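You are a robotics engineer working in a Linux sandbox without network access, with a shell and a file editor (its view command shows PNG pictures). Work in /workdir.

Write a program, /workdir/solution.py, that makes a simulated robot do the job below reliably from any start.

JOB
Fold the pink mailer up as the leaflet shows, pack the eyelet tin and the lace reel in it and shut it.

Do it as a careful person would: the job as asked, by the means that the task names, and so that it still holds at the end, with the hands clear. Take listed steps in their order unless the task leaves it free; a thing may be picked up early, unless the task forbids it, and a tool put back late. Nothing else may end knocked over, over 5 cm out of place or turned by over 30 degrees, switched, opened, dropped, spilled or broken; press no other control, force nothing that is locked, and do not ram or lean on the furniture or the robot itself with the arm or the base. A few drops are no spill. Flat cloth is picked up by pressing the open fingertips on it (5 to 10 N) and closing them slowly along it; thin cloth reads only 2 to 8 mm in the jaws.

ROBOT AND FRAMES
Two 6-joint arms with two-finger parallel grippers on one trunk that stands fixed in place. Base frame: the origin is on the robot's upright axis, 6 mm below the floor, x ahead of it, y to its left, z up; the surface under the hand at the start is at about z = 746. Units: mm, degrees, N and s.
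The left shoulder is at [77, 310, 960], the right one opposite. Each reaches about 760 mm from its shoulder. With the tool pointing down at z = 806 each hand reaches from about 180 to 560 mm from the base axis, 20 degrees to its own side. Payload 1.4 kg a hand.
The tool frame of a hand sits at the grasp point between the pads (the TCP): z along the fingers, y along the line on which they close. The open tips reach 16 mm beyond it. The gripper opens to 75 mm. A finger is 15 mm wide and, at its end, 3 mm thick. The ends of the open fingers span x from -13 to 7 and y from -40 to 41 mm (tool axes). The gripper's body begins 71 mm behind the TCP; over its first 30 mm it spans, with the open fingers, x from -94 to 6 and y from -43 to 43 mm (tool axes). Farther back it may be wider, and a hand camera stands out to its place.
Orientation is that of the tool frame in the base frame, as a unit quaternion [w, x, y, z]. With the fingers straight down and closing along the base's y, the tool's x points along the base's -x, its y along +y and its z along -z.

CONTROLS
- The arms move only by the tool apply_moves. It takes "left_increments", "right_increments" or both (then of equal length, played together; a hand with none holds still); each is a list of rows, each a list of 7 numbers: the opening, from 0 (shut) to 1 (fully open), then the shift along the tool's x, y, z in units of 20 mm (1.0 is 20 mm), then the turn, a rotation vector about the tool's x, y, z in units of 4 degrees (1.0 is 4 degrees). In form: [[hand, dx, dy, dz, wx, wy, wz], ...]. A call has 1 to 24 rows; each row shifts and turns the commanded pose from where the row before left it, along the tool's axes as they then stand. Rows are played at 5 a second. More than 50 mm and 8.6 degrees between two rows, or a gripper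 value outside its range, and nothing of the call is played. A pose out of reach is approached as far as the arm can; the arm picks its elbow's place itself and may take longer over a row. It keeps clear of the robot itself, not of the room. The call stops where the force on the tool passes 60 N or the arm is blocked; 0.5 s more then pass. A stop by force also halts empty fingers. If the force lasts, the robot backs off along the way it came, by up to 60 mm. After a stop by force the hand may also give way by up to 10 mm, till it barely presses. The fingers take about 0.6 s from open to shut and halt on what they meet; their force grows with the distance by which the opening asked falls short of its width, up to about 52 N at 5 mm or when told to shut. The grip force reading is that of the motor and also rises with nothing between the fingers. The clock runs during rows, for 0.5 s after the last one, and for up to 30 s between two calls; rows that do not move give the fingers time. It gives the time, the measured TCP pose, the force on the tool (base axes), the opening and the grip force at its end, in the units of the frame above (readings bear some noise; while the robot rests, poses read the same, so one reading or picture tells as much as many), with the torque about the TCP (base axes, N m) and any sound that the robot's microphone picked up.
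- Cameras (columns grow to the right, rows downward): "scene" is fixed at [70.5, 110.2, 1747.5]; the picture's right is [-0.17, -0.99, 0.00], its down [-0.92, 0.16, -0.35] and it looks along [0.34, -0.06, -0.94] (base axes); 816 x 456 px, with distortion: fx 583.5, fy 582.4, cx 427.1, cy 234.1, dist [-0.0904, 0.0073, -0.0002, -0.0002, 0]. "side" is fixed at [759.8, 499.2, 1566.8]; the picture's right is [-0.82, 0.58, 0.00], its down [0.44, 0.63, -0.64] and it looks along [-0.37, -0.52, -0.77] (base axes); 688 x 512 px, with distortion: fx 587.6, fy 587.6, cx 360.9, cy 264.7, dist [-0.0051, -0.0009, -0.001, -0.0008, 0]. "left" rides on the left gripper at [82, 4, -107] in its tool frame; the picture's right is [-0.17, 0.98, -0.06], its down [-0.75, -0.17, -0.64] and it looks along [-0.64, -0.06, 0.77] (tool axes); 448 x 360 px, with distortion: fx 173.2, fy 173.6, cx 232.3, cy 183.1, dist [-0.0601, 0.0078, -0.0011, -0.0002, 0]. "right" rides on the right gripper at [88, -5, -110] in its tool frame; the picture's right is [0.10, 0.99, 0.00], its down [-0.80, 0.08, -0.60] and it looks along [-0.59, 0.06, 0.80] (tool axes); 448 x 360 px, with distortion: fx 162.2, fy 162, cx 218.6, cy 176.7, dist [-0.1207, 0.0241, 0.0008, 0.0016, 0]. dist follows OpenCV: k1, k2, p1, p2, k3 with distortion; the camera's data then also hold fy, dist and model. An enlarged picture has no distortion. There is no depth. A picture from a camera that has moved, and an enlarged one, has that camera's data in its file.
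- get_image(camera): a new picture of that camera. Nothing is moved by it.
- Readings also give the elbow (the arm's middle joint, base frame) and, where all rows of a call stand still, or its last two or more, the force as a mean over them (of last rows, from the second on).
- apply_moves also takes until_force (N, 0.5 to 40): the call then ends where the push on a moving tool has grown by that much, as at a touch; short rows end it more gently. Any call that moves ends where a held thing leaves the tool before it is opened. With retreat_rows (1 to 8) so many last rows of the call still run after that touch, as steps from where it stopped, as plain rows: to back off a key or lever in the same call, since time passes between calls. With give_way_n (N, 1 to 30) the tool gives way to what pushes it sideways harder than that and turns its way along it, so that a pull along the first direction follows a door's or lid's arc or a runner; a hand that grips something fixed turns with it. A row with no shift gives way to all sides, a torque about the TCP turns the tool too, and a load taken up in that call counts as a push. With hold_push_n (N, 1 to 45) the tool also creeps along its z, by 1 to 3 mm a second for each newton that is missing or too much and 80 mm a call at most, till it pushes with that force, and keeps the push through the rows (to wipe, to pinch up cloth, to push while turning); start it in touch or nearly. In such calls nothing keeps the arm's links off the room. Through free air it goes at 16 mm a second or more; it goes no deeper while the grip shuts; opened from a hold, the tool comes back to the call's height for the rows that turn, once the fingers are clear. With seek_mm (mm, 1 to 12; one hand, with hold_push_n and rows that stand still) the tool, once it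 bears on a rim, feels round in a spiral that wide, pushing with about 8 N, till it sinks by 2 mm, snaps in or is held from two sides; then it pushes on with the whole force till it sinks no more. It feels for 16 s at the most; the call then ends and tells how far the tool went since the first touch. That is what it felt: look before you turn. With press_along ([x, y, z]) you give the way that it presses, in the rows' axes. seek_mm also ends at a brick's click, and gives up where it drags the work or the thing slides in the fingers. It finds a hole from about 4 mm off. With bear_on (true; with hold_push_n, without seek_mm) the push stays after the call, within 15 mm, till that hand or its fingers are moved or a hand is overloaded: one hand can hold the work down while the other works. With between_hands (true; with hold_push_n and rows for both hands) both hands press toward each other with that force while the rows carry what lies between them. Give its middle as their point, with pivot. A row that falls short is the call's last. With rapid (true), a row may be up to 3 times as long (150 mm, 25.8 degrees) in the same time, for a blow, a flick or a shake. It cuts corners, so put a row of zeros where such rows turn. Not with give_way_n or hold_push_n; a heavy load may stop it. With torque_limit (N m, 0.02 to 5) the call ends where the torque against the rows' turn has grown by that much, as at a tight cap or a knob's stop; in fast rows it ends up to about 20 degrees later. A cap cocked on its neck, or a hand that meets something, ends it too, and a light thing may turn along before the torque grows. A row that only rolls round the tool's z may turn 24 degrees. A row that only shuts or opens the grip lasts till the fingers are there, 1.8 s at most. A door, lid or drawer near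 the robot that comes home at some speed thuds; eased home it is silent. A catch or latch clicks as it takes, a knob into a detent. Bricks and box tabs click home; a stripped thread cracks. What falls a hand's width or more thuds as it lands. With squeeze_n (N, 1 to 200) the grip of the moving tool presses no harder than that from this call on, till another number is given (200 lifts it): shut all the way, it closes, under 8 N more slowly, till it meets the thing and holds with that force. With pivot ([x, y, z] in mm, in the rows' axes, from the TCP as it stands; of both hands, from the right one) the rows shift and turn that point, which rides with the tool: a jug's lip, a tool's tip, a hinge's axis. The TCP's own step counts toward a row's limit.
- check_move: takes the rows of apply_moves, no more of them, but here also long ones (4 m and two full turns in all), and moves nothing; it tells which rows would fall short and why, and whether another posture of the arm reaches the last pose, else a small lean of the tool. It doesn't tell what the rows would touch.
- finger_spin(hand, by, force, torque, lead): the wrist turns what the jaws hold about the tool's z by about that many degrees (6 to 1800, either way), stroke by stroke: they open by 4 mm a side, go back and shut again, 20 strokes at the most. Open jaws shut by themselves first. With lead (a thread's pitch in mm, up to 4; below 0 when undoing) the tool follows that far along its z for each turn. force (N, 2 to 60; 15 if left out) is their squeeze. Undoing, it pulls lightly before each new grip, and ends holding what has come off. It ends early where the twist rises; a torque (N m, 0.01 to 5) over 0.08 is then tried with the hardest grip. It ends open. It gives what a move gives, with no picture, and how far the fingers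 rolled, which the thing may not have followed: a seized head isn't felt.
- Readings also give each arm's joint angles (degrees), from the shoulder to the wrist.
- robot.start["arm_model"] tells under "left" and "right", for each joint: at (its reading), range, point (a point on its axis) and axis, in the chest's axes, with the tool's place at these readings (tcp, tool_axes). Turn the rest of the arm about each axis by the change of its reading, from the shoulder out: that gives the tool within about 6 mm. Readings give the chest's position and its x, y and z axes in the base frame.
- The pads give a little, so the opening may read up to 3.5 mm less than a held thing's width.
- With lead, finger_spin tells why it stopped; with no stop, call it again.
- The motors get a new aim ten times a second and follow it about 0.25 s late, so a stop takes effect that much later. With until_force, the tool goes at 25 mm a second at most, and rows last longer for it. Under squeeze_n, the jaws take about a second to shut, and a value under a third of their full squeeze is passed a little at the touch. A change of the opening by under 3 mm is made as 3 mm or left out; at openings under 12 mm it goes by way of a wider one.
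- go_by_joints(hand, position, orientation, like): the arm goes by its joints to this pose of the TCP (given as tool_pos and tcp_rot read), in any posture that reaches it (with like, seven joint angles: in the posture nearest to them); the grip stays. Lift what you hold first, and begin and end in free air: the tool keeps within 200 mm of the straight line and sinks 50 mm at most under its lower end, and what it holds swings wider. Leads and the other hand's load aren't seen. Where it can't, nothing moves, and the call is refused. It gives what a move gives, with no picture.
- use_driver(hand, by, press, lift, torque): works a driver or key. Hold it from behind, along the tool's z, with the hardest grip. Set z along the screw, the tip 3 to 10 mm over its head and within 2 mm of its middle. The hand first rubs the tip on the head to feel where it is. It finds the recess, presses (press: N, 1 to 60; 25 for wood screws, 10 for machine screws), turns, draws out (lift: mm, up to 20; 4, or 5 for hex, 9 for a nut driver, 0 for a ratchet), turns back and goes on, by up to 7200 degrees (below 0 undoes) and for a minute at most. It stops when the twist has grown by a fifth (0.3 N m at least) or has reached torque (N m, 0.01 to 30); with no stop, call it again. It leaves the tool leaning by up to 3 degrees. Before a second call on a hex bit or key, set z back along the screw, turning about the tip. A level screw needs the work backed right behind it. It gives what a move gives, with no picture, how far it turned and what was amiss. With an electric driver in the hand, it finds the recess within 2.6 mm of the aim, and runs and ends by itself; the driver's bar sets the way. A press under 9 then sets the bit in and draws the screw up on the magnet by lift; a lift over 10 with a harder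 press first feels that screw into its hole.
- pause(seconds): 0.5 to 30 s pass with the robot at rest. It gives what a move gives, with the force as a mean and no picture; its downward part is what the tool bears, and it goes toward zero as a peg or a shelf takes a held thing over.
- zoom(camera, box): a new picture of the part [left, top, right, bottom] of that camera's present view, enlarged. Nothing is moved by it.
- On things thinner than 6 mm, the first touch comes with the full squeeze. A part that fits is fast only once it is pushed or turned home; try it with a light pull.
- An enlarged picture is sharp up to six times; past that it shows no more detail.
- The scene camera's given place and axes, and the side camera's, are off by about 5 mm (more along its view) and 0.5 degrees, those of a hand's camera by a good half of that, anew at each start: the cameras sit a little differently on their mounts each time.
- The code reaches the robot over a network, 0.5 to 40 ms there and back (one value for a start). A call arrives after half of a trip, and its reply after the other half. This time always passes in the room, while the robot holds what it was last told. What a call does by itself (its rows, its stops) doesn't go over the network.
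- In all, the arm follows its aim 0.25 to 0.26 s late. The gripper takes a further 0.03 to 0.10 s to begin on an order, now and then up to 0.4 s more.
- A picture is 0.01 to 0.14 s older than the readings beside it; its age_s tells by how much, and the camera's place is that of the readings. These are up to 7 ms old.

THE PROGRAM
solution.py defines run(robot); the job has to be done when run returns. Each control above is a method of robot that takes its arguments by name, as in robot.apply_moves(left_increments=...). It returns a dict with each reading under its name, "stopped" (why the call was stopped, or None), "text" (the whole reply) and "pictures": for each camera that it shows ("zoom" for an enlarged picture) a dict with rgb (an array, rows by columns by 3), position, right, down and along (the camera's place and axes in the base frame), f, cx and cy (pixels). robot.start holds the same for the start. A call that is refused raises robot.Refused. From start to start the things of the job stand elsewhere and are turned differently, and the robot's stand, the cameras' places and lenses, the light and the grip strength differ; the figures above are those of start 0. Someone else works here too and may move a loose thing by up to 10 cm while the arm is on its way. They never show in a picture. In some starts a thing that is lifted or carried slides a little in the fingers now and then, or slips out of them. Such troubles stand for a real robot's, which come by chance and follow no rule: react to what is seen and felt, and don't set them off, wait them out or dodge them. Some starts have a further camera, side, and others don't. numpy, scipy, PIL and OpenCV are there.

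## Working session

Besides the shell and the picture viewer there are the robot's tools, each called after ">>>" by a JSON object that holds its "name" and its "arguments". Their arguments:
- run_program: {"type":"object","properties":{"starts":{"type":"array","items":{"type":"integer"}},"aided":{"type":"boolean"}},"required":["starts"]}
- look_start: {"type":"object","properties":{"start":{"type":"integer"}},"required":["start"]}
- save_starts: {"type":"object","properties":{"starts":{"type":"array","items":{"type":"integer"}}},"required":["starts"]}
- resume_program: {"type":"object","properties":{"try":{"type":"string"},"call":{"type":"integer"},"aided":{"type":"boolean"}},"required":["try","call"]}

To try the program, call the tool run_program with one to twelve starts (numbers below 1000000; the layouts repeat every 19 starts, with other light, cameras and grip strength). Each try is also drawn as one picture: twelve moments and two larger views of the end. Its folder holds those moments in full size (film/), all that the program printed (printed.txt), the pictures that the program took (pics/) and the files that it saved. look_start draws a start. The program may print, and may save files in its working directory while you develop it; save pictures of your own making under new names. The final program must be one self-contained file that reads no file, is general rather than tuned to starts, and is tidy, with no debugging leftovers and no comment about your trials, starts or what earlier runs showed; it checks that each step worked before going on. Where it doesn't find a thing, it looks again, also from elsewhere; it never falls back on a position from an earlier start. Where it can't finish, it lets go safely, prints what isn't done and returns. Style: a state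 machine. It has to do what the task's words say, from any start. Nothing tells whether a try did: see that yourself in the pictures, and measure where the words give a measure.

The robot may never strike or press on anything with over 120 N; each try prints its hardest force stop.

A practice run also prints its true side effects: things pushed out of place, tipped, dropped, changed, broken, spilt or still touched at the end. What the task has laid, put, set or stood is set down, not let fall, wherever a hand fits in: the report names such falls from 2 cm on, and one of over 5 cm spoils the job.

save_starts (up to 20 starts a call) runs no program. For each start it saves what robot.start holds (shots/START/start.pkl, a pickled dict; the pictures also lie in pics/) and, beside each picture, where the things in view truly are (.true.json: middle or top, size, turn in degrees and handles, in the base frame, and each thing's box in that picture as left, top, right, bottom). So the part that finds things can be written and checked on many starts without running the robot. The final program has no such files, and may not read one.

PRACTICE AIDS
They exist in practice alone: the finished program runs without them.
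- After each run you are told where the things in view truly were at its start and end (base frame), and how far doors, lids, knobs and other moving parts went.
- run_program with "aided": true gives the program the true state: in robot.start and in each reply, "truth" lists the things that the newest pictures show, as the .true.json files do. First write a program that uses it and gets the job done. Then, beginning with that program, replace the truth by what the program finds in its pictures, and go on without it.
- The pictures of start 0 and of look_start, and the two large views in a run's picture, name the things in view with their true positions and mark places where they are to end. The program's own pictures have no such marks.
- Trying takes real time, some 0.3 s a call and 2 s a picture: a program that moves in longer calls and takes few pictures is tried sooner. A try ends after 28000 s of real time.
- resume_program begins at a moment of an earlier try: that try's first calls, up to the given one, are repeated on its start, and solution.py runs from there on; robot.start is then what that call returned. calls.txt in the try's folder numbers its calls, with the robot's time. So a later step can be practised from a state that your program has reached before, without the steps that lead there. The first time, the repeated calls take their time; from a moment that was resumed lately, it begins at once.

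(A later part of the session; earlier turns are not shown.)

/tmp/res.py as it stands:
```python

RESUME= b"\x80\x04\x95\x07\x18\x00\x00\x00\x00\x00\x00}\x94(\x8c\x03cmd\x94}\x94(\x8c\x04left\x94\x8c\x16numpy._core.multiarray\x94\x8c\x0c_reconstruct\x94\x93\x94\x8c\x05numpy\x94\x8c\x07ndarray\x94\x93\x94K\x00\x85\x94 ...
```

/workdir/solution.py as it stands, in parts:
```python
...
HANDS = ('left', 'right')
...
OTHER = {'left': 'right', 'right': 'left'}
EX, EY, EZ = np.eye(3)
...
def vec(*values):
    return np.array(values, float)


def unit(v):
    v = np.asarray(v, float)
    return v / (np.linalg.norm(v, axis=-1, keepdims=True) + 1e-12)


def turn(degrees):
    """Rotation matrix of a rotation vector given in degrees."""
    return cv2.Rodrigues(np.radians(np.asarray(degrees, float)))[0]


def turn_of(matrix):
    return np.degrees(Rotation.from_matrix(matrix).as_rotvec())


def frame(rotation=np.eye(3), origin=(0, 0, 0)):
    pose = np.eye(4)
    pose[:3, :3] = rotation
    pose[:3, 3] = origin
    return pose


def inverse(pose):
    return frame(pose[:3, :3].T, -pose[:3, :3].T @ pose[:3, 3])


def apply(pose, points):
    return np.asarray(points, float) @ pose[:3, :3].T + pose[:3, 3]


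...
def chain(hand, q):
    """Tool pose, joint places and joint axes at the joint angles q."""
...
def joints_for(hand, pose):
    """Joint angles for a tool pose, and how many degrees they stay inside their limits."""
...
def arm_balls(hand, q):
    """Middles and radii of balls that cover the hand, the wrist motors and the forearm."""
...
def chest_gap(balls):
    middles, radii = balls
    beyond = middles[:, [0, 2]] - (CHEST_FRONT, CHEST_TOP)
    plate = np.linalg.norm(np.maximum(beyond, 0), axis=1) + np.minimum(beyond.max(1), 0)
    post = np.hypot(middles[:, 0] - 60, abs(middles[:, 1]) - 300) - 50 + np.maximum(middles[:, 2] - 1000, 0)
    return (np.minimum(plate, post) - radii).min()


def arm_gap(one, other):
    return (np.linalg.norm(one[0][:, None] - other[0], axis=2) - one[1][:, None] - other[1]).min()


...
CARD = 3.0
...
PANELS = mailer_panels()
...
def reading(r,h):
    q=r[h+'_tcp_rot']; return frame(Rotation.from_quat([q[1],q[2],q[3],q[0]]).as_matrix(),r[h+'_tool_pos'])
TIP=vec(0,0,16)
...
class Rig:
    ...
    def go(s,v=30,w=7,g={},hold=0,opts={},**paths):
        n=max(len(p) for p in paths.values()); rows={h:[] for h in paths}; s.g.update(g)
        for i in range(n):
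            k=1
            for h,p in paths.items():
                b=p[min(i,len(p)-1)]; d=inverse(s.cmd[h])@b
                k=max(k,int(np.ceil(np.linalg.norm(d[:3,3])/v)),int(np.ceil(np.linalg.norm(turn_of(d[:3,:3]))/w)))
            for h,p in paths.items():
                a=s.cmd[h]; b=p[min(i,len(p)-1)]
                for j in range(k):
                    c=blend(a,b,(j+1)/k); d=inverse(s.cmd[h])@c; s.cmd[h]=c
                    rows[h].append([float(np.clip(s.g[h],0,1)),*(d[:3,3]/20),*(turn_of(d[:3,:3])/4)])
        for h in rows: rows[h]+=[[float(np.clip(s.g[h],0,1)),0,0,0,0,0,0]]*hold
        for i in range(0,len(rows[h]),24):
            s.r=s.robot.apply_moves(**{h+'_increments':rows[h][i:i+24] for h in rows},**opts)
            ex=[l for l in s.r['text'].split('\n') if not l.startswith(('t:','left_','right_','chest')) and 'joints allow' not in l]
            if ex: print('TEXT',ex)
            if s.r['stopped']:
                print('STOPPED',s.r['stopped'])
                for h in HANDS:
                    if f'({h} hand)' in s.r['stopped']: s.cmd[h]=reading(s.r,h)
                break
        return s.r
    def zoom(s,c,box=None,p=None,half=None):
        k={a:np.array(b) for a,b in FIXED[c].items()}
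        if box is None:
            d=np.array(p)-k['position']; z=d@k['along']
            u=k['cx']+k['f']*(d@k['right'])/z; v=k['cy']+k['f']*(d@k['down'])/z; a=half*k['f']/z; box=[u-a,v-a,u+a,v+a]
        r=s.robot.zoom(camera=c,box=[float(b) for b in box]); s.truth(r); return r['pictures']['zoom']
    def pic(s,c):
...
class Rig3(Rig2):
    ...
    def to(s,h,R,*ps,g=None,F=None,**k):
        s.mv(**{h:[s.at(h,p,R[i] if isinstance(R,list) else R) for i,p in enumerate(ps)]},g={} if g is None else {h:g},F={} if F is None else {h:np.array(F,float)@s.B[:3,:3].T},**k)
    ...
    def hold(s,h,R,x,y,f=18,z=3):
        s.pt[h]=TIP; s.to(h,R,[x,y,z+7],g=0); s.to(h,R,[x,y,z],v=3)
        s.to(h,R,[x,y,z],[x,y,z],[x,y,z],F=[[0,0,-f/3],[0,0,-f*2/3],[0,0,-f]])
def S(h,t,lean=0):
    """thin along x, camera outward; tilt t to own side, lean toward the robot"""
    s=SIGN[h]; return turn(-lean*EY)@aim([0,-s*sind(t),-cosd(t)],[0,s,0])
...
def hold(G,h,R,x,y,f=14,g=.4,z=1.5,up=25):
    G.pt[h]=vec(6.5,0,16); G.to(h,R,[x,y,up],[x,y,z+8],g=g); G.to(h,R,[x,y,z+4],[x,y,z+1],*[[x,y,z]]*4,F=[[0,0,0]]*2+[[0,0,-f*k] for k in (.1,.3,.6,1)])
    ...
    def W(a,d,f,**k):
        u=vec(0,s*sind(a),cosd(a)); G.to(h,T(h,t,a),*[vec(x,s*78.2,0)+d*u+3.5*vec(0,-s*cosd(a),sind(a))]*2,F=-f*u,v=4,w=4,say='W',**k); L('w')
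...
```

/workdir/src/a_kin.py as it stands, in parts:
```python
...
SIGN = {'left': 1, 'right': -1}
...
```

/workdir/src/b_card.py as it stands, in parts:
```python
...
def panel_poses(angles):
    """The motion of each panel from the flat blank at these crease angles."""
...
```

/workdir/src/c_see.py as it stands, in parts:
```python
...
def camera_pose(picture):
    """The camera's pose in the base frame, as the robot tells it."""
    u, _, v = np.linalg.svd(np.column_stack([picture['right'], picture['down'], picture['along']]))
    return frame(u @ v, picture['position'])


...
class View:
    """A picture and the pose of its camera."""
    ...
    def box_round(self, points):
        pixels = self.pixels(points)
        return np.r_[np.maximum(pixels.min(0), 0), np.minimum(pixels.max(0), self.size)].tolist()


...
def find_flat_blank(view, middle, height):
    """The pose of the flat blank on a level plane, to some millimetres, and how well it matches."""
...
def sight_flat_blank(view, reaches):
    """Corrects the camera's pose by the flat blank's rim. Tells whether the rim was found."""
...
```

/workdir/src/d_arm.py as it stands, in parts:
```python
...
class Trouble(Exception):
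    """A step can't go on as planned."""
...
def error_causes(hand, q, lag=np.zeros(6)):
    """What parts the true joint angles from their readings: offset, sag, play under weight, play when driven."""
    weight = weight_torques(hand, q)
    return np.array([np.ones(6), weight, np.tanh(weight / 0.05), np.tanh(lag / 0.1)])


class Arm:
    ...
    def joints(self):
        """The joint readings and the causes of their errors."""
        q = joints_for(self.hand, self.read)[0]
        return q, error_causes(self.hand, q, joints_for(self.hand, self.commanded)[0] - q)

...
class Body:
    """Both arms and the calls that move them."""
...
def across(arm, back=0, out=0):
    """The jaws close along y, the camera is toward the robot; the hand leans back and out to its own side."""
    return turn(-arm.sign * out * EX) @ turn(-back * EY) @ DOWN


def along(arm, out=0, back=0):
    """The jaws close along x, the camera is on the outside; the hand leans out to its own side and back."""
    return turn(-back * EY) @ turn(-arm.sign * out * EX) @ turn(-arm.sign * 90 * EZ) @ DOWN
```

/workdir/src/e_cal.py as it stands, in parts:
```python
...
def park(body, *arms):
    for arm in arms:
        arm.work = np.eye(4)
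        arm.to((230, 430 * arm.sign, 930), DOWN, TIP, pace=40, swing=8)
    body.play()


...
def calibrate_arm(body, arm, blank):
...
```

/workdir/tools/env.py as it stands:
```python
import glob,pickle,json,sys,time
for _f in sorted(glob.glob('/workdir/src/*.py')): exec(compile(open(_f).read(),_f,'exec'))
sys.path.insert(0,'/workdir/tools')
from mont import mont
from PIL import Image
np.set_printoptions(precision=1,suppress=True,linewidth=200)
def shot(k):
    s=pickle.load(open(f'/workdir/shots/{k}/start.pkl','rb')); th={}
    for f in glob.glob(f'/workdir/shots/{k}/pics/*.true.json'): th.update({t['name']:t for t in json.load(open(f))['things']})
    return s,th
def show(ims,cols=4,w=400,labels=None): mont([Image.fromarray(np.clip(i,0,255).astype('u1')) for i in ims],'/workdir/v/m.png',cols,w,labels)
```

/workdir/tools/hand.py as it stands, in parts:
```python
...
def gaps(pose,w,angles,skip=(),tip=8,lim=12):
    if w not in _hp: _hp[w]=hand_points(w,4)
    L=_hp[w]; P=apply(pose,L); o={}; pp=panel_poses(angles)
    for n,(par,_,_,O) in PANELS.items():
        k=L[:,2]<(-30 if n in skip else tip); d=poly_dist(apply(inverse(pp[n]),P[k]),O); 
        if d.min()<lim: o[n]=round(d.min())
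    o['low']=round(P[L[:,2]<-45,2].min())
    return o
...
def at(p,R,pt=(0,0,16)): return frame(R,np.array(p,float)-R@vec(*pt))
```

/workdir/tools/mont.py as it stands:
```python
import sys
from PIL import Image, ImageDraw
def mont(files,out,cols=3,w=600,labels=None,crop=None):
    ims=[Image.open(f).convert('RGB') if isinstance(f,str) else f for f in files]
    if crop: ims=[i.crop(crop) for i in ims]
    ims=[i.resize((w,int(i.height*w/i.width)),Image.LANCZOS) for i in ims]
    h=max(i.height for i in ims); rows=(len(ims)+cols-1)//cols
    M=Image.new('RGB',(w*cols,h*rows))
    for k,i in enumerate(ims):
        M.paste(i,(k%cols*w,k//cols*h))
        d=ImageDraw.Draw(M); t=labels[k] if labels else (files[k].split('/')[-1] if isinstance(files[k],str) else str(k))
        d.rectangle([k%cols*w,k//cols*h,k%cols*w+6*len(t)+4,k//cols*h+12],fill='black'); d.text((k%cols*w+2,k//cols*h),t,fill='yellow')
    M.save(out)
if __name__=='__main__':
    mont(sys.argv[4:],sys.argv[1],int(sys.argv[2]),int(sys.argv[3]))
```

```bash
cd /workdir && mkdir -p dbg && cat > src/g_job.py <<'E'


# ---------------------------------------------------------------- what the job knows

BLANK_BOX = np.array([(x, y, 0) for x in (-135, 285) for y in (-230, 230)], float)


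class Job:
    """The robot, and what it knows of the mailer and the table."""

    def __init__(self, robot):
        self.robot, self.body = robot, Body(robot)
        self.left, self.right = self.body.left, self.body.right
        self.scene_fix = np.eye(4)
        self.overview = self.mailer = None
        self.angles = dict.fromkeys(PANELS, 0.0)

    def other(self, arm):
        return self.body.arms[OTHER[arm.hand]]

    def set_mailer(self, pose):
        self.mailer = self.left.work = self.right.work = pose

    def scene(self, points=None):
        """A new view of the scene camera, enlarged round the points if some are given."""
        if points is None:
            picture = self.robot.get_image(camera='scene')['pictures']['scene']
        else:
            picture = self.robot.zoom(camera='scene', box=self.overview.box_round(points))['pictures']['zoom']
        return View(picture, self.scene_fix @ camera_pose(picture))

    def hand_view(self, arm):
        return View(self.robot.get_image(camera=arm.hand)['pictures'][arm.hand], arm.pose() @ arm.mount)

    def stand_back(self, *arms):
        """Queues the way to where a hand is clear of the mailer and its camera watches it."""
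        x, y, z = self.mailer[:3, 3]
        for arm in arms:
            arm.work = frame(origin=(np.clip(x, 300, 400), np.clip(y, -80, 80), z))
            arm.to((30, 230 * arm.sign, 130), across(arm, 0, 50), TIP, pace=40, swing=8)
            arm.work = self.mailer

    def look(self):
        self.stand_back(self.left, self.right)
        self.body.play()


def survey(job):
    """Finds the flat blank, and calibrates the scene camera and both arms on it."""
    park(job.body, job.left, job.right)
    job.overview = job.scene()
    rough, score = find_flat_blank(job.overview, vec(400, 0), TABLE_HEIGHT)
    view = job.scene(apply(rough, BLANK_BOX))
    told, view.pose = view.pose, inverse(rough) @ view.pose
    if score < 12 or not sight_flat_blank(view, (16, 8, 5, 3, 2)):
        raise Trouble('the flat mailer is not in sight')
    seen = told @ inverse(view.pose)
    blank = frame(turn(turn_of(seen[:3, :3]) * EZ), seen[:3, 3])
    fix = blank @ inverse(seen)
    job.scene_fix, job.overview.pose = fix @ job.scene_fix, fix @ job.overview.pose
    for arm in (job.left, job.right):
        calibrate_arm(job.body, arm, blank)
    job.set_mailer(blank)
E
cat > src/h_fold.py <<'E'


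# ---------------------------------------------------------------- folding the tray

CORNER = vec(6.5, 0, 16)
SETTING_TIME = 6


def press_down(arm, x, y, grip=30):
    """Queues holding the card on the table with both fingertips."""
    arm.to((x, y, 110), along(arm, 38), CORNER, grip, pace=40)
    arm.to((x, y, 10))
    arm.to((x, y, CARD / 2), force=-EZ, pace=3)
    arm.to(force=-14 * EZ, rows=3)


def let_up(arm):
    arm.to(rows=3)
    arm.by(10 * EZ, pace=5)
    arm.by(100 * EZ)


class Hinge:
    """A flat panel that turns about a crease: a point of the crease, the way the panel runs and its length."""

    def __init__(self, point, way, length):
        self.point, self.way, self.length = vec(*point, 0), vec(*way, 0), length
        self.axis = np.cross(self.way, EZ)

    def turned(self, angle, out, up=0):
        return turn(angle * self.axis) @ (out * self.way + up * EZ)

    def place(self, angle, out, up=0):
        return self.point + self.turned(angle, out, up)

    def angle_of(self, place):
        return np.degrees(np.arctan2(place[2] + 1, (place - self.point) @ self.way))

    def pad(self, rotation, height=0):
        """The point on the shut fingers that faces the panel's edge, at a height over their tips."""
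        return 0.7, -np.sign(rotation[:, 1] @ self.way) * (3 + 0.135 * height), 16 - height


def lift_edge(body, arm, hinge, rotation, top, push=5):
    """Presses a fingertip against a flat panel's cut edge and lifts the panel by friction to an angle."""
    length, way = hinge.length, hinge.way
    arm.to(hinge.place(0, length + 8, 90), rotation, hinge.pad(rotation), 0, pace=40)
    arm.to(hinge.place(0, length + 8, 5))
    body.play()
    arm.to(hinge.place(0, length + 5, -2.5), force=-EZ, pace=2)
    arm.to(hinge.place(0, length + 4, -2.5), force=-6 * EZ)
    body.play()
    for out, inward, down in ((3, 0, 2.5), (-1, 2, 2.5), (-2, push + 2, 3), (-2, push + 2, 5), (-2, push, 3)):
        arm.to(hinge.place(0, length + out, -3), force=-inward * way - down * EZ, pace=2)
    body.play()
    reached = aim = 0
    lift = 1.2
    for _ in range(8):
        for aim in np.linspace(aim, min(reached + 18, top + 3), 4)[1:]:
            arm.to(hinge.place(aim, length - 2, -1.5), turn(0.6 * min(aim, 55) * hinge.axis) @ rotation,
                   force=hinge.turned(aim, -push, lift), pace=9, swing=5)
        body.play()
        reached = hinge.angle_of(arm.place())
        lift += 0.1 * (aim - reached)
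        if reached > top - 3:
            break
    for out in (0, 3, 12):
        arm.to(hinge.place(min(reached, top + 5), length + out))
    arm.by(hinge.turned(top, 8), rotation=rotation)


def push_over(body, arm, hinge, rotation, rest, lean):
    """Lays a panel that stands a little open over flat, and holds it there till its crease has set."""
    length, way = hinge.length, hinge.way
    height = length * sin(rest) - 2
    leaning = turn(-lean * hinge.axis) @ rotation
    edge = hinge.place(rest, length, -1.5)
    arm.to(edge + 12 * way + 10 * EZ, leaning, hinge.pad(rotation, height), 0)
    arm.to(edge + 10 * way)
    body.play()
    arm.to(edge + 3 * way, pace=3)
    arm.to(edge, force=-2 * way, pace=3)
    arm.to(force=-4 * way)
    body.play()
    for angle in np.arange(rest + 5, 91, 7):
        push = np.interp(angle, (50, 80), (4, 0))
        arm.to(hinge.place(angle, length - 1, -1.5), force=hinge.turned(angle, -push, 1.5), pace=12)
    for angle in (*range(100, 173, 9), 174, 174):
        arm.to(hinge.place(angle, length - height, -1.5),
               turn(-np.interp(angle, (110, 160), (lean, 0)) * hinge.axis) @ rotation, hinge.pad(rotation),
               force=hinge.turned(angle, 0, angle / 30), pace=12)
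    body.play()
    body.pause(SETTING_TIME)
    for angle in (160, 145, 130, 115, 100, 85, 75):
        arm.to(hinge.place(angle, length - height, -1.5), leaning, pace=15)
    arm.by(60 * EZ)


def fold_back_ear(job, arm):
    holder, s = job.other(arm), arm.sign
    hinge = Hinge((75, 75 * s), (0, s), 45)
    press_down(holder, 0, -25 * s, 45)
    job.body.play()
    lift_edge(job.body, arm, hinge, across(arm), 42)
    push_over(job.body, arm, hinge, across(arm), 15, 12)
    job.stand_back(arm)
    job.body.play()
    let_up(holder)
    job.angles[arm.hand + ' back ear'] = 102


def on_back_ear(arm, angle):
    return vec(49, 75 * arm.sign, 0) + turn(-angle * EY) @ vec(39, 0, 29)


def swing_back_wall(job, arm, back, end):
    """Pinches the standing back ear and turns the back wall up by it. The hand keeps its hold."""
    start = job.angles['back']
    beside = on_back_ear(arm, start) - 4 * arm.sign * EY
    arm.to(beside + turn(-back * EY) @ vec(-15, 0, 70), across(arm, back), (0, 0, 8), 30, pace=40)
    arm.to(beside + turn(-back * EY) @ vec(0, 0, 30))
    arm.to(beside, pace=10)
    job.body.play()
    arm.to(on_back_ear(arm, start), grip=0, rows=5)
    job.body.play(squeeze_n=18)
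    if not 1 < arm.width < 5:
        raise Trouble('the fingers missed the back ear')
    for angle in np.linspace(start, end, int((end - start) / 5) + 2):
        arm.to(on_back_ear(arm, angle), across(arm, back + angle - start), force=turn(-angle * EY) @ vec(-0.6, 0, 0.8))
    job.body.play()
    job.angles['back'] = end


def leave_pinch(arm, grip=24):
    arm.to(grip=grip, rows=3)
    arm.by(70 * EZ - 30 * EX)


def raise_back_wall(job):
    start = job.angles['back']
    back = max(4, start - 40)
    end = min(88, start + 52 - back)
    press_down(job.left, -25, 35, 36)
    job.body.play()
    swing_back_wall(job, job.right, back, end)
    job.body.pause(SETTING_TIME)
    leave_pinch(job.right)
    job.stand_back(job.right)
    job.body.play()
    let_up(job.left)
    job.angles['back'] = 0.58 * end


def slide(job, arm, target):
    """Slides the mailer over the table under two fingertips."""
    press_down(arm, -8, 10 * arm.sign, 66)
    job.body.play()
    way = unit(target[:3, 3] - job.mailer[:3, 3])
    arm.work = target
    arm.to((-8, 10 * arm.sign, CARD / 2), along(arm, 38), force=4 * way @ target[:3, :3] - 12 * EZ, pace=6, swing=2)
    job.body.play()
    arm.to(arm.place(), force=-8 * EZ)
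    let_up(arm)
    job.set_mailer(target)


def fold_front_wall(job):
    arm, holder = job.right, job.left
    hinge = Hinge((-49, -30), (-1, 0), 61.5)
    press_down(holder, -8, 60, 66)
    job.body.play()
    lift_edge(job.body, arm, hinge, along(arm), 42, 4)
    arm.by(60 * EZ)
    job.body.play()
    let_up(holder)
    press_down(holder, 0, 130, 70)
    job.body.play()
    push_over(job.body, arm, hinge, along(arm), 15, 8)
    job.stand_back(arm)
    job.body.play()
    let_up(holder)
    job.angles['front'] = 100
E
cat > src/z_run.py <<'E'


STEPS = [
    ('survey', survey),
    ('left back ear', lambda job: fold_back_ear(job, job.left)),
    ('right back ear', lambda job: fold_back_ear(job, job.right)),
    ('back 1', raise_back_wall),
    ('back 2', raise_back_wall),
    ('slide', lambda job: slide(job, job.left, frame(origin=(392, np.clip(job.mailer[1, 3], -40, 20), job.mailer[2, 3])))),
    ('front', fold_front_wall),
]
E
cat > dbg/dbg.py <<'E'


# ======== debugging wrapper ========
import pickle, time, traceback, sys
np.set_printoptions(precision=1,suppress=True,linewidth=200)
_print=print
def print(*a):
    with open('log.txt','a') as f: _print(*a,file=f)
TRUE={'pink mailer '+k.replace('wing','lid wing').replace('outer','outer wall').replace('inner','inner wall').replace('top','wall top').replace('flap','tuck flap')+(' wall' if k in('front','back') else ''):k for k in PANELS}
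def short(a,lim=1.5): return ' '.join('%s=%.0f'%(''.join(w[0] for w in k.split()) if ' ' in k else k,a[k]) for k in PANELS if k in a and abs(a[k])>lim)
class Count:
    def __init__(s,robot): s.robot=robot; s.start=robot.start; s.n=0; s.Refused=robot.Refused; s.T={}; s.new={}; s.t=0; s.W=None; s.note(robot.start); s.trace=(); s.side=None
    def note(s,r):
        s.t=r.get('t',s.t)
        for t in r.get('truth',[]): s.T[t['name']]=s.new[t['name']]=t
        ex=[l for l in r.get('text','').split('\n') if l and not l.startswith(('t:','left_','right_','chest')) and 'joints allow' not in l]
        if ex and s.n and 'pictures' not in r or ex and not r.get('pictures'): print('  TEXT',s.n,[e[:150] for e in ex])
    def __getattr__(s,k):
        f=getattr(s.robot,k)
        def g(**kw): s.n+=1; r=f(**kw); s.note(r); return r
        return g
    def angles(s,new=False): return {k:t['now'] for n,t in (s.new if new else s.T).items() if (k:=TRUE.get(n)) and 'now' in t}
    def pose(s,name='pink mailer'):
        m=s.T[name]; return (np.eye(4) if s.W is None else s.W)@frame(turn(EZ*(m['yaw']+90*(name=='pink mailer'))),m['centre'])
def side_zoom(job,half=150,p=(20,0,50)):
    R=job.robot; box=apply(job.mailer,vec(*p)+half*np.array([(1,0,0),(-1,0,0),(0,1,0),(0,-1,0),(0,0,1),(0,0,-1)]))
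    if R.side is None: job.scene(box)
    else: R.zoom(camera='side',box=R.side.box_round(box))
def peek(job,cams=('left','right'),tag=''):
    R=job.robot; R.new={}
    for c in cams:
        if c=='side': side_zoom(job,*CFG.get('zoom',()))
        else: R.get_image(camera=c)
    if 'pink mailer' in R.T:
        d=inverse(job.mailer)@R.pose(); print('     ==',tag,R.n,d[:3,3].round(),'%.0f'%turn_of(d[:3,:3])[2],R.T['pink mailer']['tilt'] or '',short(R.angles(True)))
_play=Body.play
def play(s,**o):
    mv=[a for a in s.arms.values() if a.queue]; _play(s,**o)
    if s.robot.trace and mv:
        f=traceback.extract_stack()[-2]
        if f.name=='look': return
        for a in mv: print(' ',f.name[:12],a.hand[0],'goal',apply(inverse(a.work)@a.goal,a.point),'off',a.place()-apply(inverse(a.work)@a.goal,a.point),'w',a.width)
        peek(JOB,[mv[0].hand if c=='own' else OTHER[mv[0].hand] if c=='other' else c for c in s.robot.trace])
Body.play=play
_vinit=View.__init__
def vinit(s,picture,pose): _vinit(s,picture,pose); s.picture=picture
View.__init__=vinit
def pack_view(v): return dict(v.picture,rgb=cv2.imencode('.png',v.picture['rgb'])[1],pose=v.pose)
def slim(v): return v and dict(v.picture,rgb=v.picture['rgb'].shape,pose=v.pose)
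def fat(d): return d and View(dict(d,rgb=np.zeros(d['rgb'],'u1')),d['pose'])
_look=Job.look
def look(job):
    R=job.robot; _look(job); R.new={}
    views=[job.scene(apply(job.mailer,np.vstack([BLANK_BOX,(50,0,230)]))),job.hand_view(job.left),job.hand_view(job.right)]
    if 'pink mailer' not in R.T: return
    pickle.dump(dict(views=[pack_view(v) for v in views],angles=dict(job.angles),mailer=job.mailer,true=R.angles(),pose=R.pose(),T=R.T,W=R.W,q={h:(a.joints()[0],a.pose(),a.width) for h,a in job.body.arms.items()}),open('look_%03d.pkl'%R.n,'wb'))
    peek(job,(),'look'); job.angles.update(R.angles()); d=inverse(job.mailer)@R.pose()
    if np.hypot(*d[:2,3])>1.6 or abs(turn_of(d[:3,:3])[2])>.9: p=R.pose(); p[2,3]=job.mailer[2,3]; job.set_mailer(p)
Job.look=look
def mark(job,name):
    R=job.robot
    d=dict(job={k:v for k,v in job.__dict__.items() if k not in('robot','body','left','right','overview')},overview=slim(job.overview),side=slim(R.side),arms={h:a.__dict__ for h,a in job.body.arms.items()},R=dict(n=R.n,T=R.T,W=R.W),name=name)
    pickle.dump(d,open('mark_%03d.pkl'%R.n,'wb')); print('MARK',R.n,name,'t=%.0f'%R.t)
def run(robot):
    global JOB
    R=Count(robot); names=[s[0] for s in STEPS]; first=0
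    if RESUME:
        d=pickle.loads(RESUME); job=Job.__new__(Job); job.__dict__.update(d['job']); job.robot=R; R.__dict__.update(d['R']); job.overview=fat(d['overview']); R.side=fat(d['side'])
        b=job.body=Body.__new__(Body); b.robot=R; b.news=''; b.arms={h:Arm.__new__(Arm) for h in HANDS}
        for h in HANDS: b.arms[h].__dict__.update(d['arms'][h])
        job.left,job.right=b.left,b.right=b.arms.values(); first=names.index(CFG.get('first',d['name']))
    else:
        job=Job(R); p=robot.start['pictures'].get('side'); R.side=p and View(p,camera_pose(p))
    JOB=job
    for name,act in STEPS[first:]:
        mark(job,name); R.trace=CFG.get('cams',('own',)) if name in CFG.get('trace',()) else ()
        try:
            act(job)
            if name=='survey' and 'pink mailer' in R.T: R.W=None; R.W=job.mailer@inverse(R.pose()); print('W',R.W[:3,3],*[np.round(a.errors[0],1) for a in job.body.arms.values()])
            if not name.endswith('+'): job.look()
        except Trouble as t: print('TROUBLE',t,[(f.name,f.line[:90]) for f in traceback.extract_tb(sys.exc_info()[2])[1:] if f.name not in('to','add','by','play','<lambda>')]); return
        if name==CFG.get('last'): break
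    i=names.index(name)+1; mark(job,names[i] if i<len(names) else 'end')
_fit=fit_arm
def fit_arm(*a):
    m=_fit(*a); print('fit',a[0].hand,m); return m
E
cat > tools/mock2.py <<'E'
"""dry run of solution.py: kinematic checks and clearances"""
import sys,pickle,os,traceback; sys.path[:0]=['/workdir','/workdir/tools']; os.chdir('/tmp')
import solution as S, numpy as np, hand as H
from scipy.spatial.transform import Rotation
S.print=lambda *a: print(*a) if a[0] in('TROUBLE',) else None
class R:
    Refused=KeyError
    def __init__(s):
        s.start=pickle.load(open('/workdir/shots/0/start.pkl','rb')); s.r={k:v for k,v in s.start.items() if k!='pictures'}; s.r['text']=''; s.T={h:S.reading(s.r,h) for h in S.HANDS}; s.t=0
    def apply_moves(s,**k):
        s.r=dict(s.r); s.t+=.5+.2*max(len(k.get(h+'_increments',[])) for h in S.HANDS)
        for h,a in S.JOB.body.arms.items():
            T=S.chain(h,a.q)[0]; q=Rotation.from_matrix(T[:3,:3]).as_quat(); s.r[h+'_tcp_rot']=[q[3],*q[:3]]; s.r[h+'_tool_pos']=T[:3,3]; s.r[h+'_gripper_width']=Any(a.grip)
        return s.r
    def pause(s,seconds): s.t+=seconds; return s.r
    def get_image(s,**k): return dict(s.r,pictures=s.start['pictures'])
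    def zoom(s,camera,box): return dict(s.r,pictures={'zoom':s.start['pictures'][camera]})
class Any(float):
    __lt__=__gt__=lambda s,o:True
_p=S._play
def play(b,**o):
    job=S.JOB; worst={}; paths=[[q for *_,q in a.queue] or [a.q] for a in b.arms.values()]
    for i in range(max(map(len,paths))): worst['arms']=min(worst.get('arms',99),S.arm_gap(*(S.arm_balls(h,p[min(i,len(p)-1)]) for h,p in zip(S.HANDS,paths)))-8)
    for h,a in b.arms.items():
        for aim,g,q in a.queue:
            P=S.inverse(job.mailer)@a.stand@S.chain(h,q+(a.errors*S.error_causes(h,q)).sum(0))[0]; qa,room=S.joints_for(h,aim)
            m=H.gaps(P,round(g/3)*3,job.angles,tip=-10); m['low']-=15; m['chest']=S.chest_gap(S.arm_balls(h,qa))-18; m['room']=room+1
            for k,v in m.items(): worst[h[0]+' '+k]=min(worst.get(h[0]+' '+k,99),v)
    w={k:round(v) for k,v in worst.items() if v<4}
    if w: print('  warn',[(f.name,f.lineno) for f in traceback.extract_stack() if f.name not in('play','<module>','run','<lambda>')],w)
    _p(b,**o)
S._play=play; S.Job.look=S._look; S.peek=lambda *a:None; _m=S.mark; S.mark=lambda j,n:print(n)
def survey(job): x,y,a=map(float,sys.argv[1:4] or (334,-16,-11)); job.set_mailer(S.frame(S.turn(S.EZ*a),(x,y,742))); S.park(job.body,job.left,job.right)
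S.STEPS[0]=('survey',survey)
r=R(); S.run(r); print('mock time',round(r.t))
E
cat > mk.sh <<'E'
# usage: mk.sh "<cfg dict>" [mark.pkl] [extra.py]
cd /workdir; python3 - "$1" "$2" > /tmp/res.py <<'PY'
import sys
print('\nCFG=dict(%s)'%sys.argv[1]); print('RESUME=',repr(open(sys.argv[2],'rb').read()) if sys.argv[2] else None)
PY
cat src/*.py /tmp/res.py dbg/dbg.py $3 > solution.py; python3 tools/mock2.py 2>&1 | grep -v '\^\^' | tail -${N:-25}; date
E
sh mk.sh "trace=['back 1','back 2','front']"
```

```text
survey
left back ear
  warn [('fold_back_ear', 770), ('lift_edge', 728)] {'l room': 3}
  warn [('fold_back_ear', 771), ('push_over', 746)] {'l room': 3}
right back ear
back 1
  warn [('raise_back_wall', 811), ('swing_back_wall', 791)] {'r right back ear': 3}
  warn [('raise_back_wall', 811), ('swing_back_wall', 796)] {'r right back ear': 3}
back 2
  warn [('raise_back_wall', 811), ('swing_back_wall', 791)] {'r right back ear': 3}
  warn [('raise_back_wall', 811), ('swing_back_wall', 796)] {'r right back ear': 3}
  warn [('raise_back_wall', 815)] {'r chest': -2}
slide
  warn [('slide', 827)] {'l left back ear': -1, 'l back': -1, 'l lid': 1}
front
  warn [('fold_front_wall', 837)] {'l left back ear': -1}
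  warn [('fold_front_wall', 838), ('lift_edge', 715)] {'arms': -4}
  warn [('fold_front_wall', 838), ('lift_edge', 721)] {'arms': 0}
  warn [('fold_front_wall', 838), ('lift_edge', 728)] {'arms': -18}
TROUBLE the arms would meet [('fold_front_wall', 'lift_edge(job.body, arm, hinge, along(arm), 42, 4)'), ('lift_edge', 'body.play()'), ('check_apart', "raise Trouble('the arms would meet')")]
mock time 169
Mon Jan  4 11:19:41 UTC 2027
```

```bash
cd /workdir && cat >> tools/env.py <<'E'
import hand as H, itertools
class _A:
    def __init__(s,h): s.hand=h; s.sign=SIGN[h]
LA,RA=_A('left'),_A('right')
def P(p,R,pt=(0,0,16)): return frame(R,vec(*p)-R@vec(*pt))
def pair(l,r,at=(392,0,0)):
    M=frame(turn(at[2]*EZ),(at[0],at[1],742)); (ql,ml),(qr,mr)=joints_for('left',M@l),joints_for('right',M@r); bl,br=arm_balls('left',ql),arm_balls('right',qr)
    return dict(arms=round(arm_gap(bl,br)),room=(round(ml),round(mr)),chest=round(min(chest_gap(bl),chest_gap(br))))
E
cat > tools/t13.py <<'E'
from env import *
A={'back':50,'left back ear':102,'right back ear':102}
o=[]
for yl,lev,hx,yaw,tilt in itertools.product((-65,-40,-10,20),(60,80),(-12,),(-60,-45,-30,-15,0),(30,42)):
    h=Hinge((-49,yl),(-1,0),61.5); r=P(h.place(34,60),turn(18*h.axis)@along(RA))
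    l=P((hx,yl+lev,1.5),turn(yaw*EZ)@along(LA,tilt),CORNER); g=H.gaps(l,50,A,skip=('base',)); o.append((pair(l,r),yl,lev,yaw,tilt,g))
for a in sorted(o,key=lambda a:-min(a[0]['arms'],min(a[-1].values())))[:14]: print(a)
E
cd tools; python3 t13.py
```

```text
({'arms': -11, 'room': (-15, 24), 'chest': 128}, -10, 80, -60, 42, {'left back ear': -1, 'left wing': 10, 'left outer': 9, 'low': 27})
({'arms': -11, 'room': (-19, 19), 'chest': 128}, 20, 80, -60, 42, {'left back ear': 8, 'left outer': 9, 'low': 27})
({'arms': -12, 'room': (-11, 27), 'chest': 128}, -40, 80, -60, 42, {'left back ear': 5, 'left wing': 2, 'left outer': 12, 'low': 27})
({'arms': -13, 'room': (-8, 30), 'chest': 128}, -65, 80, -60, 42, {'lid': 6, 'left wing': 0, 'low': 27})
({'arms': -17, 'room': (9, 30), 'chest': 128}, -65, 80, -45, 42, {'left wing': 2, 'low': 27})
({'arms': -17, 'room': (5, 27), 'chest': 128}, -40, 80, -45, 42, {'left back ear': 2, 'low': 27})
({'arms': -17, 'room': (1, 24), 'chest': 128}, -10, 80, -45, 42, {'left back ear': -1, 'left outer': 9, 'low': 27})
({'arms': -17, 'room': (-4, 19), 'chest': 128}, 20, 80, -45, 42, {'left outer': 9, 'low': 27})
({'arms': -21, 'room': (-6, 30), 'chest': 128}, -65, 60, -60, 42, {'back': 1, 'lid': 2, 'left back ear': 4, 'left wing': 0, 'low': 27})
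({'arms': -21, 'room': (-9, 27), 'chest': 128}, -40, 60, -60, 42, {'lid': 9, 'left back ear': 11, 'left wing': 0, 'low': 27})
({'arms': -21, 'room': (-12, 24), 'chest': 128}, -10, 60, -60, 42, {'left back ear': 1, 'left wing': 2, 'left outer': 9, 'low': 27})
({'arms': -21, 'room': (-16, 19), 'chest': 128}, 20, 60, -60, 42, {'left back ear': 2, 'left outer': 9, 'low': 27})
({'arms': -22, 'room': (28, 30), 'chest': 128}, -65, 80, -30, 42, {'low': 27})
({'arms': -22, 'room': (24, 27), 'chest': 128}, -40, 80, -30, 42, {'left back ear': -1, 'low': 27})
```

```bash
cd /workdir && cat > tools/t13.py <<'E'
from env import *
A={'back':50,'left back ear':102,'right back ear':102}
for ly,roll in itertools.product((0,30,55),(8,18)):
  o=[]
  for yl,lev,hx,yaw,tilt in itertools.product((-65,-40),(70,100),(-15,),(-40,-20,0),(42,)):
    h=Hinge((-49,yl),(-1,0),61.5); r=P(h.place(34,60),turn(roll*h.axis)@turn(ly*EZ)@along(RA))
    l=P((hx,yl+lev,1.5),turn(yaw*EZ)@along(LA,tilt),CORNER); g=H.gaps(l,60,A,skip=('base',)); o.append((pair(l,r),yl,lev,yaw,tilt,g))
  for lev in (70,100): print(ly,roll,max([a for a in o if a[2]==lev],key=lambda a:min(a[0]['arms'],2*min(a[-1].values()))))
E
cd tools; python3 t13.py
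```

```text
0 8 ({'arms': -15, 'room': (17, 40), 'chest': 112}, -65, 70, -40, 42, {'low': 27})
0 8 ({'arms': 3, 'room': (12, 40), 'chest': 112}, -65, 100, -40, 42, {'left back ear': 4, 'low': 27})
0 18 ({'arms': -26, 'room': (17, 30), 'chest': 128}, -65, 70, -40, 42, {'low': 27})
0 18 ({'arms': -4, 'room': (12, 30), 'chest': 128}, -65, 100, -40, 42, {'left back ear': 4, 'low': 27})
30 8 ({'arms': 22, 'room': (17, 43), 'chest': 82}, -65, 70, -40, 42, {'low': 27})
30 8 ({'arms': 30, 'room': (12, 43), 'chest': 82}, -65, 100, -40, 42, {'left back ear': 4, 'low': 27})
30 18 ({'arms': -1, 'room': (17, 32), 'chest': 100}, -65, 70, -40, 42, {'low': 27})
30 18 ({'arms': 15, 'room': (12, 32), 'chest': 100}, -65, 100, -40, 42, {'left back ear': 4, 'low': 27})
55 8 ({'arms': 29, 'room': (17, 22), 'chest': 67}, -65, 70, -40, 42, {'low': 27})
55 8 ({'arms': 39, 'room': (12, 22), 'chest': 67}, -65, 100, -40, 42, {'left back ear': 4, 'low': 27})
55 18 ({'arms': 17, 'room': (17, 17), 'chest': 87}, -65, 70, -40, 42, {'low': 27})
55 18 ({'arms': 23, 'room': (12, 17), 'chest': 87}, -65, 100, -40, 42, {'left back ear': 4, 'low': 27})
```

```bash
cd /workdir && python3 - <<'E'
p='/workdir/src/h_fold.py'; s=open(p).read()
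s=s.replace('''        return 0.7, -np.sign(rotation[:, 1] @ self.way) * (3 + 0.135 * height), 16 - height''','''        x, y, _ = -self.way @ rotation
        return 6.5 if x > 0.1 else 0.7, np.sign(y) * (3 + 0.135 * height), 16 - height''')
s=s.replace("press_down(arm, -8, 10 * arm.sign, 66)","press_down(arm, -32, 10 * arm.sign, 66)").replace("arm.to((-8, 10 * arm.sign","arm.to((-32, 10 * arm.sign")
s=s.replace("def press_down(arm, x, y, grip=30):","def press_down(arm, x, y, grip, yaw=0):").replace("arm.to((x, y, 110), along(arm, 38), CORNER","arm.to((x, y, 110), turn(yaw * EZ) @ along(arm, 38), CORNER")
s=s.replace("arm.by(70 * EZ - 30 * EX)","arm.by(70 * EZ)")
s=s[:s.index('def fold_front_wall')]+'''def lift_front_wall(job):
    arm, holder = job.right, job.left
    press_down(holder, -15, 20, 60, -32)
    job.body.play()
    lift_edge(job.body, arm, Hinge((-49, -62), (-1, 0), 61.5), turn(45 * EZ) @ along(arm), 38, 4)
    arm.by(60 * EZ)
    job.stand_back(arm)
    job.body.play()
    let_up(holder)
    job.angles['front'] = 13


def fold_front_wall(job):
    arm, holder = job.right, job.left
    press_down(holder, -5, 140, 70)
    job.body.play()
    arm.to((-122, -30, 90), along(arm), TIP, 0, pace=40)
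    push_over(job.body, arm, Hinge((-49, -30), (-1, 0), 61.5), along(arm), job.angles['front'], 8, 3)
    job.stand_back(arm)
    job.body.play()
    let_up(holder)
    job.angles['front'] = 100


def hold_front_wall(job, arm):
    """Holds the mailer down by its front wall, and that upright."""
    hinge = Hinge((-49, 48 * arm.sign), (-1, 0), 61.5)
    above = hinge.place(job.angles['front'], 110)
    arm.to(above, along(arm, 36), TIP, 34, pace=40)
    arm.to(hinge.place(job.angles['front'], 45) - 8 * arm.sign * EY - 4 * EZ, pace=15)
    job.body.play()
    arm.to(hinge.place(91, 41) - 8 * arm.sign * EY, along(arm, 36, -1))
    arm.to(grip=0, rows=5)
    job.body.play(squeeze_n=18)
    if not 1 < arm.width < 5:
        raise Trouble('the fingers missed the front wall')
    arm.to(force=-8 * EZ, rows=2)
    job.body.play()
    job.angles['front'] = 91


def sweep_flat(body, arm, crease, way, side, radius, rotation):
    """Sweeps a flap of an upright panel round with one finger, and pinches it flat on the panel till it has set."""
    grip = min(74, radius + 24)
    finger = (0, np.sign(rotation[:, 1] @ side) * (grip / 2 + 1.5), 16)

    def behind(angle):
        clear = 1.5 + 3 * abs(cos(angle)) + 9 * abs(sin(angle))
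        return crease + radius * (cos(angle) * way + sin(angle) * side) + clear * (sin(angle) * way - cos(angle) * side)

    arm.to(behind(-22) + 75 * EZ, rotation, finger, grip, pace=40)
    arm.to(behind(-22), pace=15)
    body.play(squeeze_n=200)
    for angle in range(0, 151, 15):
        arm.to(behind(angle), pace=10)
        if angle in (45, 90):
            body.play()
    body.play()
    flat = crease - (radius + 2) * way
    for width in range(int(grip) - 10, 14, -10):
        arm.to(flat + (min((behind(150) - crease) @ side, width - 3) - width / 2) * side, point=TIP, grip=width)
    arm.to(flat + 1.5 * side, grip=0, rows=4)
    body.play(squeeze_n=8)
    body.pause(SETTING_TIME)
    arm.to(flat + 7 * side, grip=22, rows=2)
    arm.to(flat, grip=grip, rows=2)
    for angle in range(135, 59, -15):
        arm.to(behind(angle), point=finger, pace=15)
    arm.by(75 * EZ)


def fold_front_ear(job, arm):
    holder, s = job.other(arm), arm.sign
    hold_front_wall(job, holder)
    sweep_flat(job.body, arm, vec(-49, 75 * s, 18), s * EY, EX, 33, along(arm, 35))
    job.stand_back(arm)
    job.body.play()
    leave_pinch(holder)
    job.angles[arm.hand + ' front ear'] = 102


def lift_side_wall(job, arm):
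    holder, s = job.other(arm), arm.sign
    hold_front_wall(job, holder)
    lift_edge(job.body, arm, Hinge((-22, 142.7 * s), (0, s), 62.8), across(arm), 68, 6)
    arm.by(50 * EZ)
    job.stand_back(arm)
    job.body.play()
    leave_pinch(holder)
    job.angles.update({arm.hand + ' top': 7, arm.hand + ' inner': 17})


def on_inner_wall(arm, x, outer, rolled, out, under=1.5):
    """A place under the inner wall, with the outer wall at one angle and the two creases of the roll at another."""
    angles = {arm.hand + ' outer': outer, arm.hand + ' top': rolled, arm.hand + ' inner': rolled}
    return apply(panel_poses(angles)[arm.hand + ' inner'], (x, arm.sign * (146.2 + out), -under))


def roll_side_wall(job, arm):
    body, s, x, back = job.body, arm.sign, -12, 27
    edge = apply(panel_poses(job.angles)[arm.hand + ' inner'], (x, 205.5 * s, -1.5))
    arm.to(edge + (0, 14 * s, 60), across(arm), (0.7, -41.6 * s, 4), 74, pace=40)
    arm.to(edge + 12 * s * EY, pace=15)
    body.play(squeeze_n=200)
    arm.to(edge + 5 * s * EY, pace=3)
    arm.to(edge, force=-3 * s * EY, pace=2)
    body.play()
    for outer, rolled, inward, up in ((3, 12, 3, 1), (10, 20, 3, 1), (20, 27, 2, 0.5), (32, 31, 1, 0)):
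        arm.to(on_inner_wall(arm, x, outer, rolled, 58), force=(0, -s * inward, up), pace=9)
    body.play()
    for outer, rolled, out in ((45, 33, 48), (58, 37, 46), (70, 41, 40), (80, 45, 30), (88, 50, 25)):
        arm.to(on_inner_wall(arm, x, outer, rolled, out, 2.5), across(arm, back, 15), (3, -39 * s, 16),
               force=(0, -0.5 * s, -0.5), pace=9, swing=5)
    body.play()
    for rolled, grip, lean, out in ((57, 58, 12, 25), (63, 50, 8, 28), (69, 40, 4, 31), (75, 30, 0, 34)):
        arm.to(on_inner_wall(arm, x, 90, rolled, out, 2.5), across(arm, back, lean), (3, -s * (grip / 2 + 1), 16), grip,
               force=-2 * EZ, pace=4)
        body.play()
    for grip in (22, 16):
        arm.to((x, s * (79.7 - grip / 2), 22), point=(3, 0, 16), grip=grip, pace=3)
        body.play()
    arm.to((x, 74.8 * s, 22), grip=0, rows=6)
    body.play(squeeze_n=10)
    for force in (6, 12, 18):
        arm.to((x, 74.8 * s, 22 - force / 3), force=-force * EZ, rows=2)
        body.play()
    arm.to(rows=2)
    job.angles.update({arm.hand + ' outer': 90, arm.hand + ' top': 90, arm.hand + ' inner': 90})


def hold_back_wall(job):
    swing_back_wall(job, job.right, job.angles['back'] - 42, 87)


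def lock_left_wall(job):
    roll_side_wall(job, job.left)
    leave_pinch(job.left, 40)
    job.body.play()
'''
s=s.replace("def push_over(body, arm, hinge, rotation, rest, lean):","def push_over(body, arm, hinge, rotation, rest, lean, push):").replace("arm.to(force=-4 * way)","arm.to(force=-push * way)").replace('''        push = np.interp(angle, (50, 80), (4, 0))
        arm.to(hinge.place(angle, length - 1, -1.5), force=hinge.turned(angle, -push, 1.5), pace=12)''','''        inward = np.interp(angle, (50, 80), (push, 0))
        arm.to(hinge.place(angle, length - 1, -1.5), force=hinge.turned(angle, -inward, 1.5), pace=12)''').replace("across(arm), 15, 12)","across(arm), 15, 12, 4)")
open(p,'w').write(s)
p='/workdir/src/z_run.py'; s=open(p).read()
s=s.replace("""    ('front', fold_front_wall),
""","""    ('lift front', lift_front_wall),
    ('front', fold_front_wall),
    ('right front ear', lambda job: fold_front_ear(job, job.right)),
    ('left front ear', lambda job: fold_front_ear(job, job.left)),
    ('lift right', lambda job: lift_side_wall(job, job.right)),
    ('lift left', lambda job: lift_side_wall(job, job.left)),
    ('hold back+', hold_back_wall),
    ('lock left+', lock_left_wall),
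""")
open(p,'w').write(s)
E
N=50 sh mk.sh "trace=['back 1','back 2','lift front','front','right front ear']"
```

```text
survey
left back ear
  warn [('fold_back_ear', 771), ('lift_edge', 729)] {'l room': 3}
  warn [('fold_back_ear', 772), ('push_over', 747)] {'l room': 3}
right back ear
back 1
  warn [('raise_back_wall', 812), ('swing_back_wall', 792)] {'r right back ear': 3}
  warn [('raise_back_wall', 812), ('swing_back_wall', 797)] {'r right back ear': 3}
back 2
  warn [('raise_back_wall', 812), ('swing_back_wall', 792)] {'r right back ear': 3}
  warn [('raise_back_wall', 812), ('swing_back_wall', 797)] {'r right back ear': 3}
slide
  warn [('slide', 828)] {'l left back ear': -1}
lift front
  warn [('lift_front_wall', 838), ('lift_edge', 729)] {'arms': -8}
TROUBLE the arms would meet [('lift_front_wall', 'lift_edge(job.body, arm, Hinge((-49, -62), (-1, 0), 61.5), turn(45 * EZ) @ along(arm), 38,'), ('lift_edge', 'body.play()'), ('check_apart', "raise Trouble('the arms would meet')")]
mock time 172
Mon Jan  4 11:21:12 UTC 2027
```

```bash
cd /workdir && python3 - <<'E'
p='/workdir/src/h_fold.py'; s=open(p).read()
s=s.replace("rotation, top, push=5):","rotation, top, push=5, roll=0.6):").replace("turn(0.6 * min(aim, 55)","turn(roll * min(aim, 55)").replace("along(arm), 38, 4)","along(arm), 38, 4, 0.4)").replace("press_down(holder, -15, 20, 60, -32)","press_down(holder, -15, 22, 60, -36)")
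open(p,'w').write(s)
p='/workdir/tools/mock2.py'; s=open(p).read()
s=s.replace("S._play=play;","S._play=play; S.Body.check_apart=lambda s:None;").replace("if v<4}","if v<3}")
open(p,'w').write(s)
E
N=50 sh mk.sh "trace=['back 1','back 2','lift front','front','right front ear']"
```

```text
survey
left back ear
  warn [('fold_back_ear', 771), ('lift_edge', 729)] {'l room': 3}
right back ear
back 1
back 2
slide
  warn [('slide', 828)] {'l left back ear': -1}
lift front
  warn [('lift_front_wall', 838), ('lift_edge', 729)] {'arms': 2}
  warn [('lift_front_wall', 841)] {'arms': 2}
front
right front ear
  warn [('fold_front_ear', 907), ('hold_front_wall', 867)] {'l front': 1}
  warn [('fold_front_ear', 907), ('hold_front_wall', 871)] {'l front': 1}
  warn [('fold_front_ear', 908), ('sweep_flat', 890)] {'r right front ear': -1}
  warn [('fold_front_ear', 908), ('sweep_flat', 896)] {'r front': -1, 'r right front ear': -1}
left front ear
  warn [('fold_front_ear', 907), ('hold_front_wall', 867)] {'r front': -1}
  warn [('fold_front_ear', 907), ('hold_front_wall', 871)] {'r front': -1}
  warn [('fold_front_ear', 908), ('sweep_flat', 890)] {'l left front ear': -1}
  warn [('fold_front_ear', 908), ('sweep_flat', 896)] {'l front': -1, 'l left front ear': -1}
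lift right
  warn [('lift_side_wall', 917), ('hold_front_wall', 867)] {'l front': -1}
  warn [('lift_side_wall', 917), ('hold_front_wall', 871)] {'l front': -1}
lift left
  warn [('lift_side_wall', 917), ('hold_front_wall', 867)] {'r front': -1}
  warn [('lift_side_wall', 917), ('hold_front_wall', 871)] {'r front': -1}
hold back+
lock left+
  warn [('lock_left_wall', 969), ('roll_side_wall', 951)] {'arms': -2}
  warn [('lock_left_wall', 969), ('roll_side_wall', 951)] {'arms': -20}
  warn [('lock_left_wall', 969), ('roll_side_wall', 954)] {'arms': -20}
  warn [('lock_left_wall', 969), ('roll_side_wall', 954)] {'arms': -16}
  warn [('lock_left_wall', 969), ('roll_side_wall', 956)] {'arms': -15, 'l left front ear': -1}
  warn [('lock_left_wall', 969), ('roll_side_wall', 959)] {'arms': -12, 'l left front ear': -1}
  warn [('lock_left_wall', 969), ('roll_side_wall', 959)] {'arms': -12, 'l left front ear': -1}
  warn [('lock_left_wall', 969), ('roll_side_wall', 959)] {'arms': -11, 'l left front ear': -1}
  warn [('lock_left_wall', 971)] {'arms': -12, 'l left front ear': -1, 'l left outer': 2, 'l left top': -1, 'l left inner': 2}
end
mock time 372
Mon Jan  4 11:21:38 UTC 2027
```

```bash
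cd /workdir && cat > tools/t13.py <<'E'
from env import *
for at in ((392,0,0),(392,40,0),(392,-40,0),(420,0,0),(392,0,10),(392,0,-10)):
 print(at)
 for rb in (38,45,55):
  r=P(on_back_ear(RA,87),across(RA,rb),(0,0,8))
  for lb in (22,35,45):
    print(' ',rb,lb,[[pair(P(on_inner_wall(LA,-12,90,rolled,out,2.5),across(LA,lb,lean+dl),(3,-(g/2+1),16)),r,at)['arms'] for rolled,g,lean,out in ((57,58,12,25),(63,50,8,28),(69,40,4,31),(75,30,0,34),(90,10,0,38))] for dl in (0,8)])
E
cd tools; python3 t13.py | awk 'NR<=10 || /\(/ || / 45 22| 55 22/'
```

```text
(392, 0, 0)
  38 22 [[44, 23, 4, -14, -6], [71, 51, 33, 16, 24]]
  38 35 [[43, 23, 5, -11, -4], [69, 50, 32, 16, 23]]
  38 45 [[54, 37, 23, 11, 17], [76, 60, 45, 32, 39]]
  45 22 [[52, 33, 14, -1, 5], [77, 59, 41, 25, 32]]
  45 35 [[41, 21, 1, -16, -9], [67, 48, 30, 13, 20]]
  45 45 [[45, 27, 10, -4, 3], [68, 51, 35, 21, 27]]
  55 22 [[71, 54, 37, 22, 29], [92, 77, 61, 47, 52]]
  55 35 [[50, 31, 12, -6, 0], [74, 56, 38, 22, 28]]
  55 45 [[43, 24, 5, -12, -5], [67, 49, 31, 15, 22]]
(392, 40, 0)
  45 22 [[56, 37, 18, 3, 9], [81, 63, 45, 29, 36]]
  55 22 [[72, 54, 37, 23, 29], [91, 78, 62, 47, 54]]
(392, -40, 0)
  45 22 [[50, 30, 12, -4, 3], [76, 57, 39, 23, 30]]
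  55 22 [[68, 51, 35, 21, 26], [92, 74, 58, 44, 49]]
(420, 0, 0)
  45 22 [[56, 37, 19, 4, 10], [82, 64, 46, 30, 37]]
  55 22 [[75, 57, 41, 26, 32], [92, 82, 65, 51, 57]]
(392, 0, 10)
  45 22 [[47, 27, 8, -7, 1], [74, 55, 37, 20, 28]]
  55 22 [[64, 46, 29, 15, 21], [89, 71, 54, 39, 45]]
(392, 0, -10)
  45 22 [[56, 38, 20, 4, 11], [81, 63, 46, 31, 38]]
  55 22 [[70, 53, 36, 22, 27], [81, 76, 60, 46, 51]]
```

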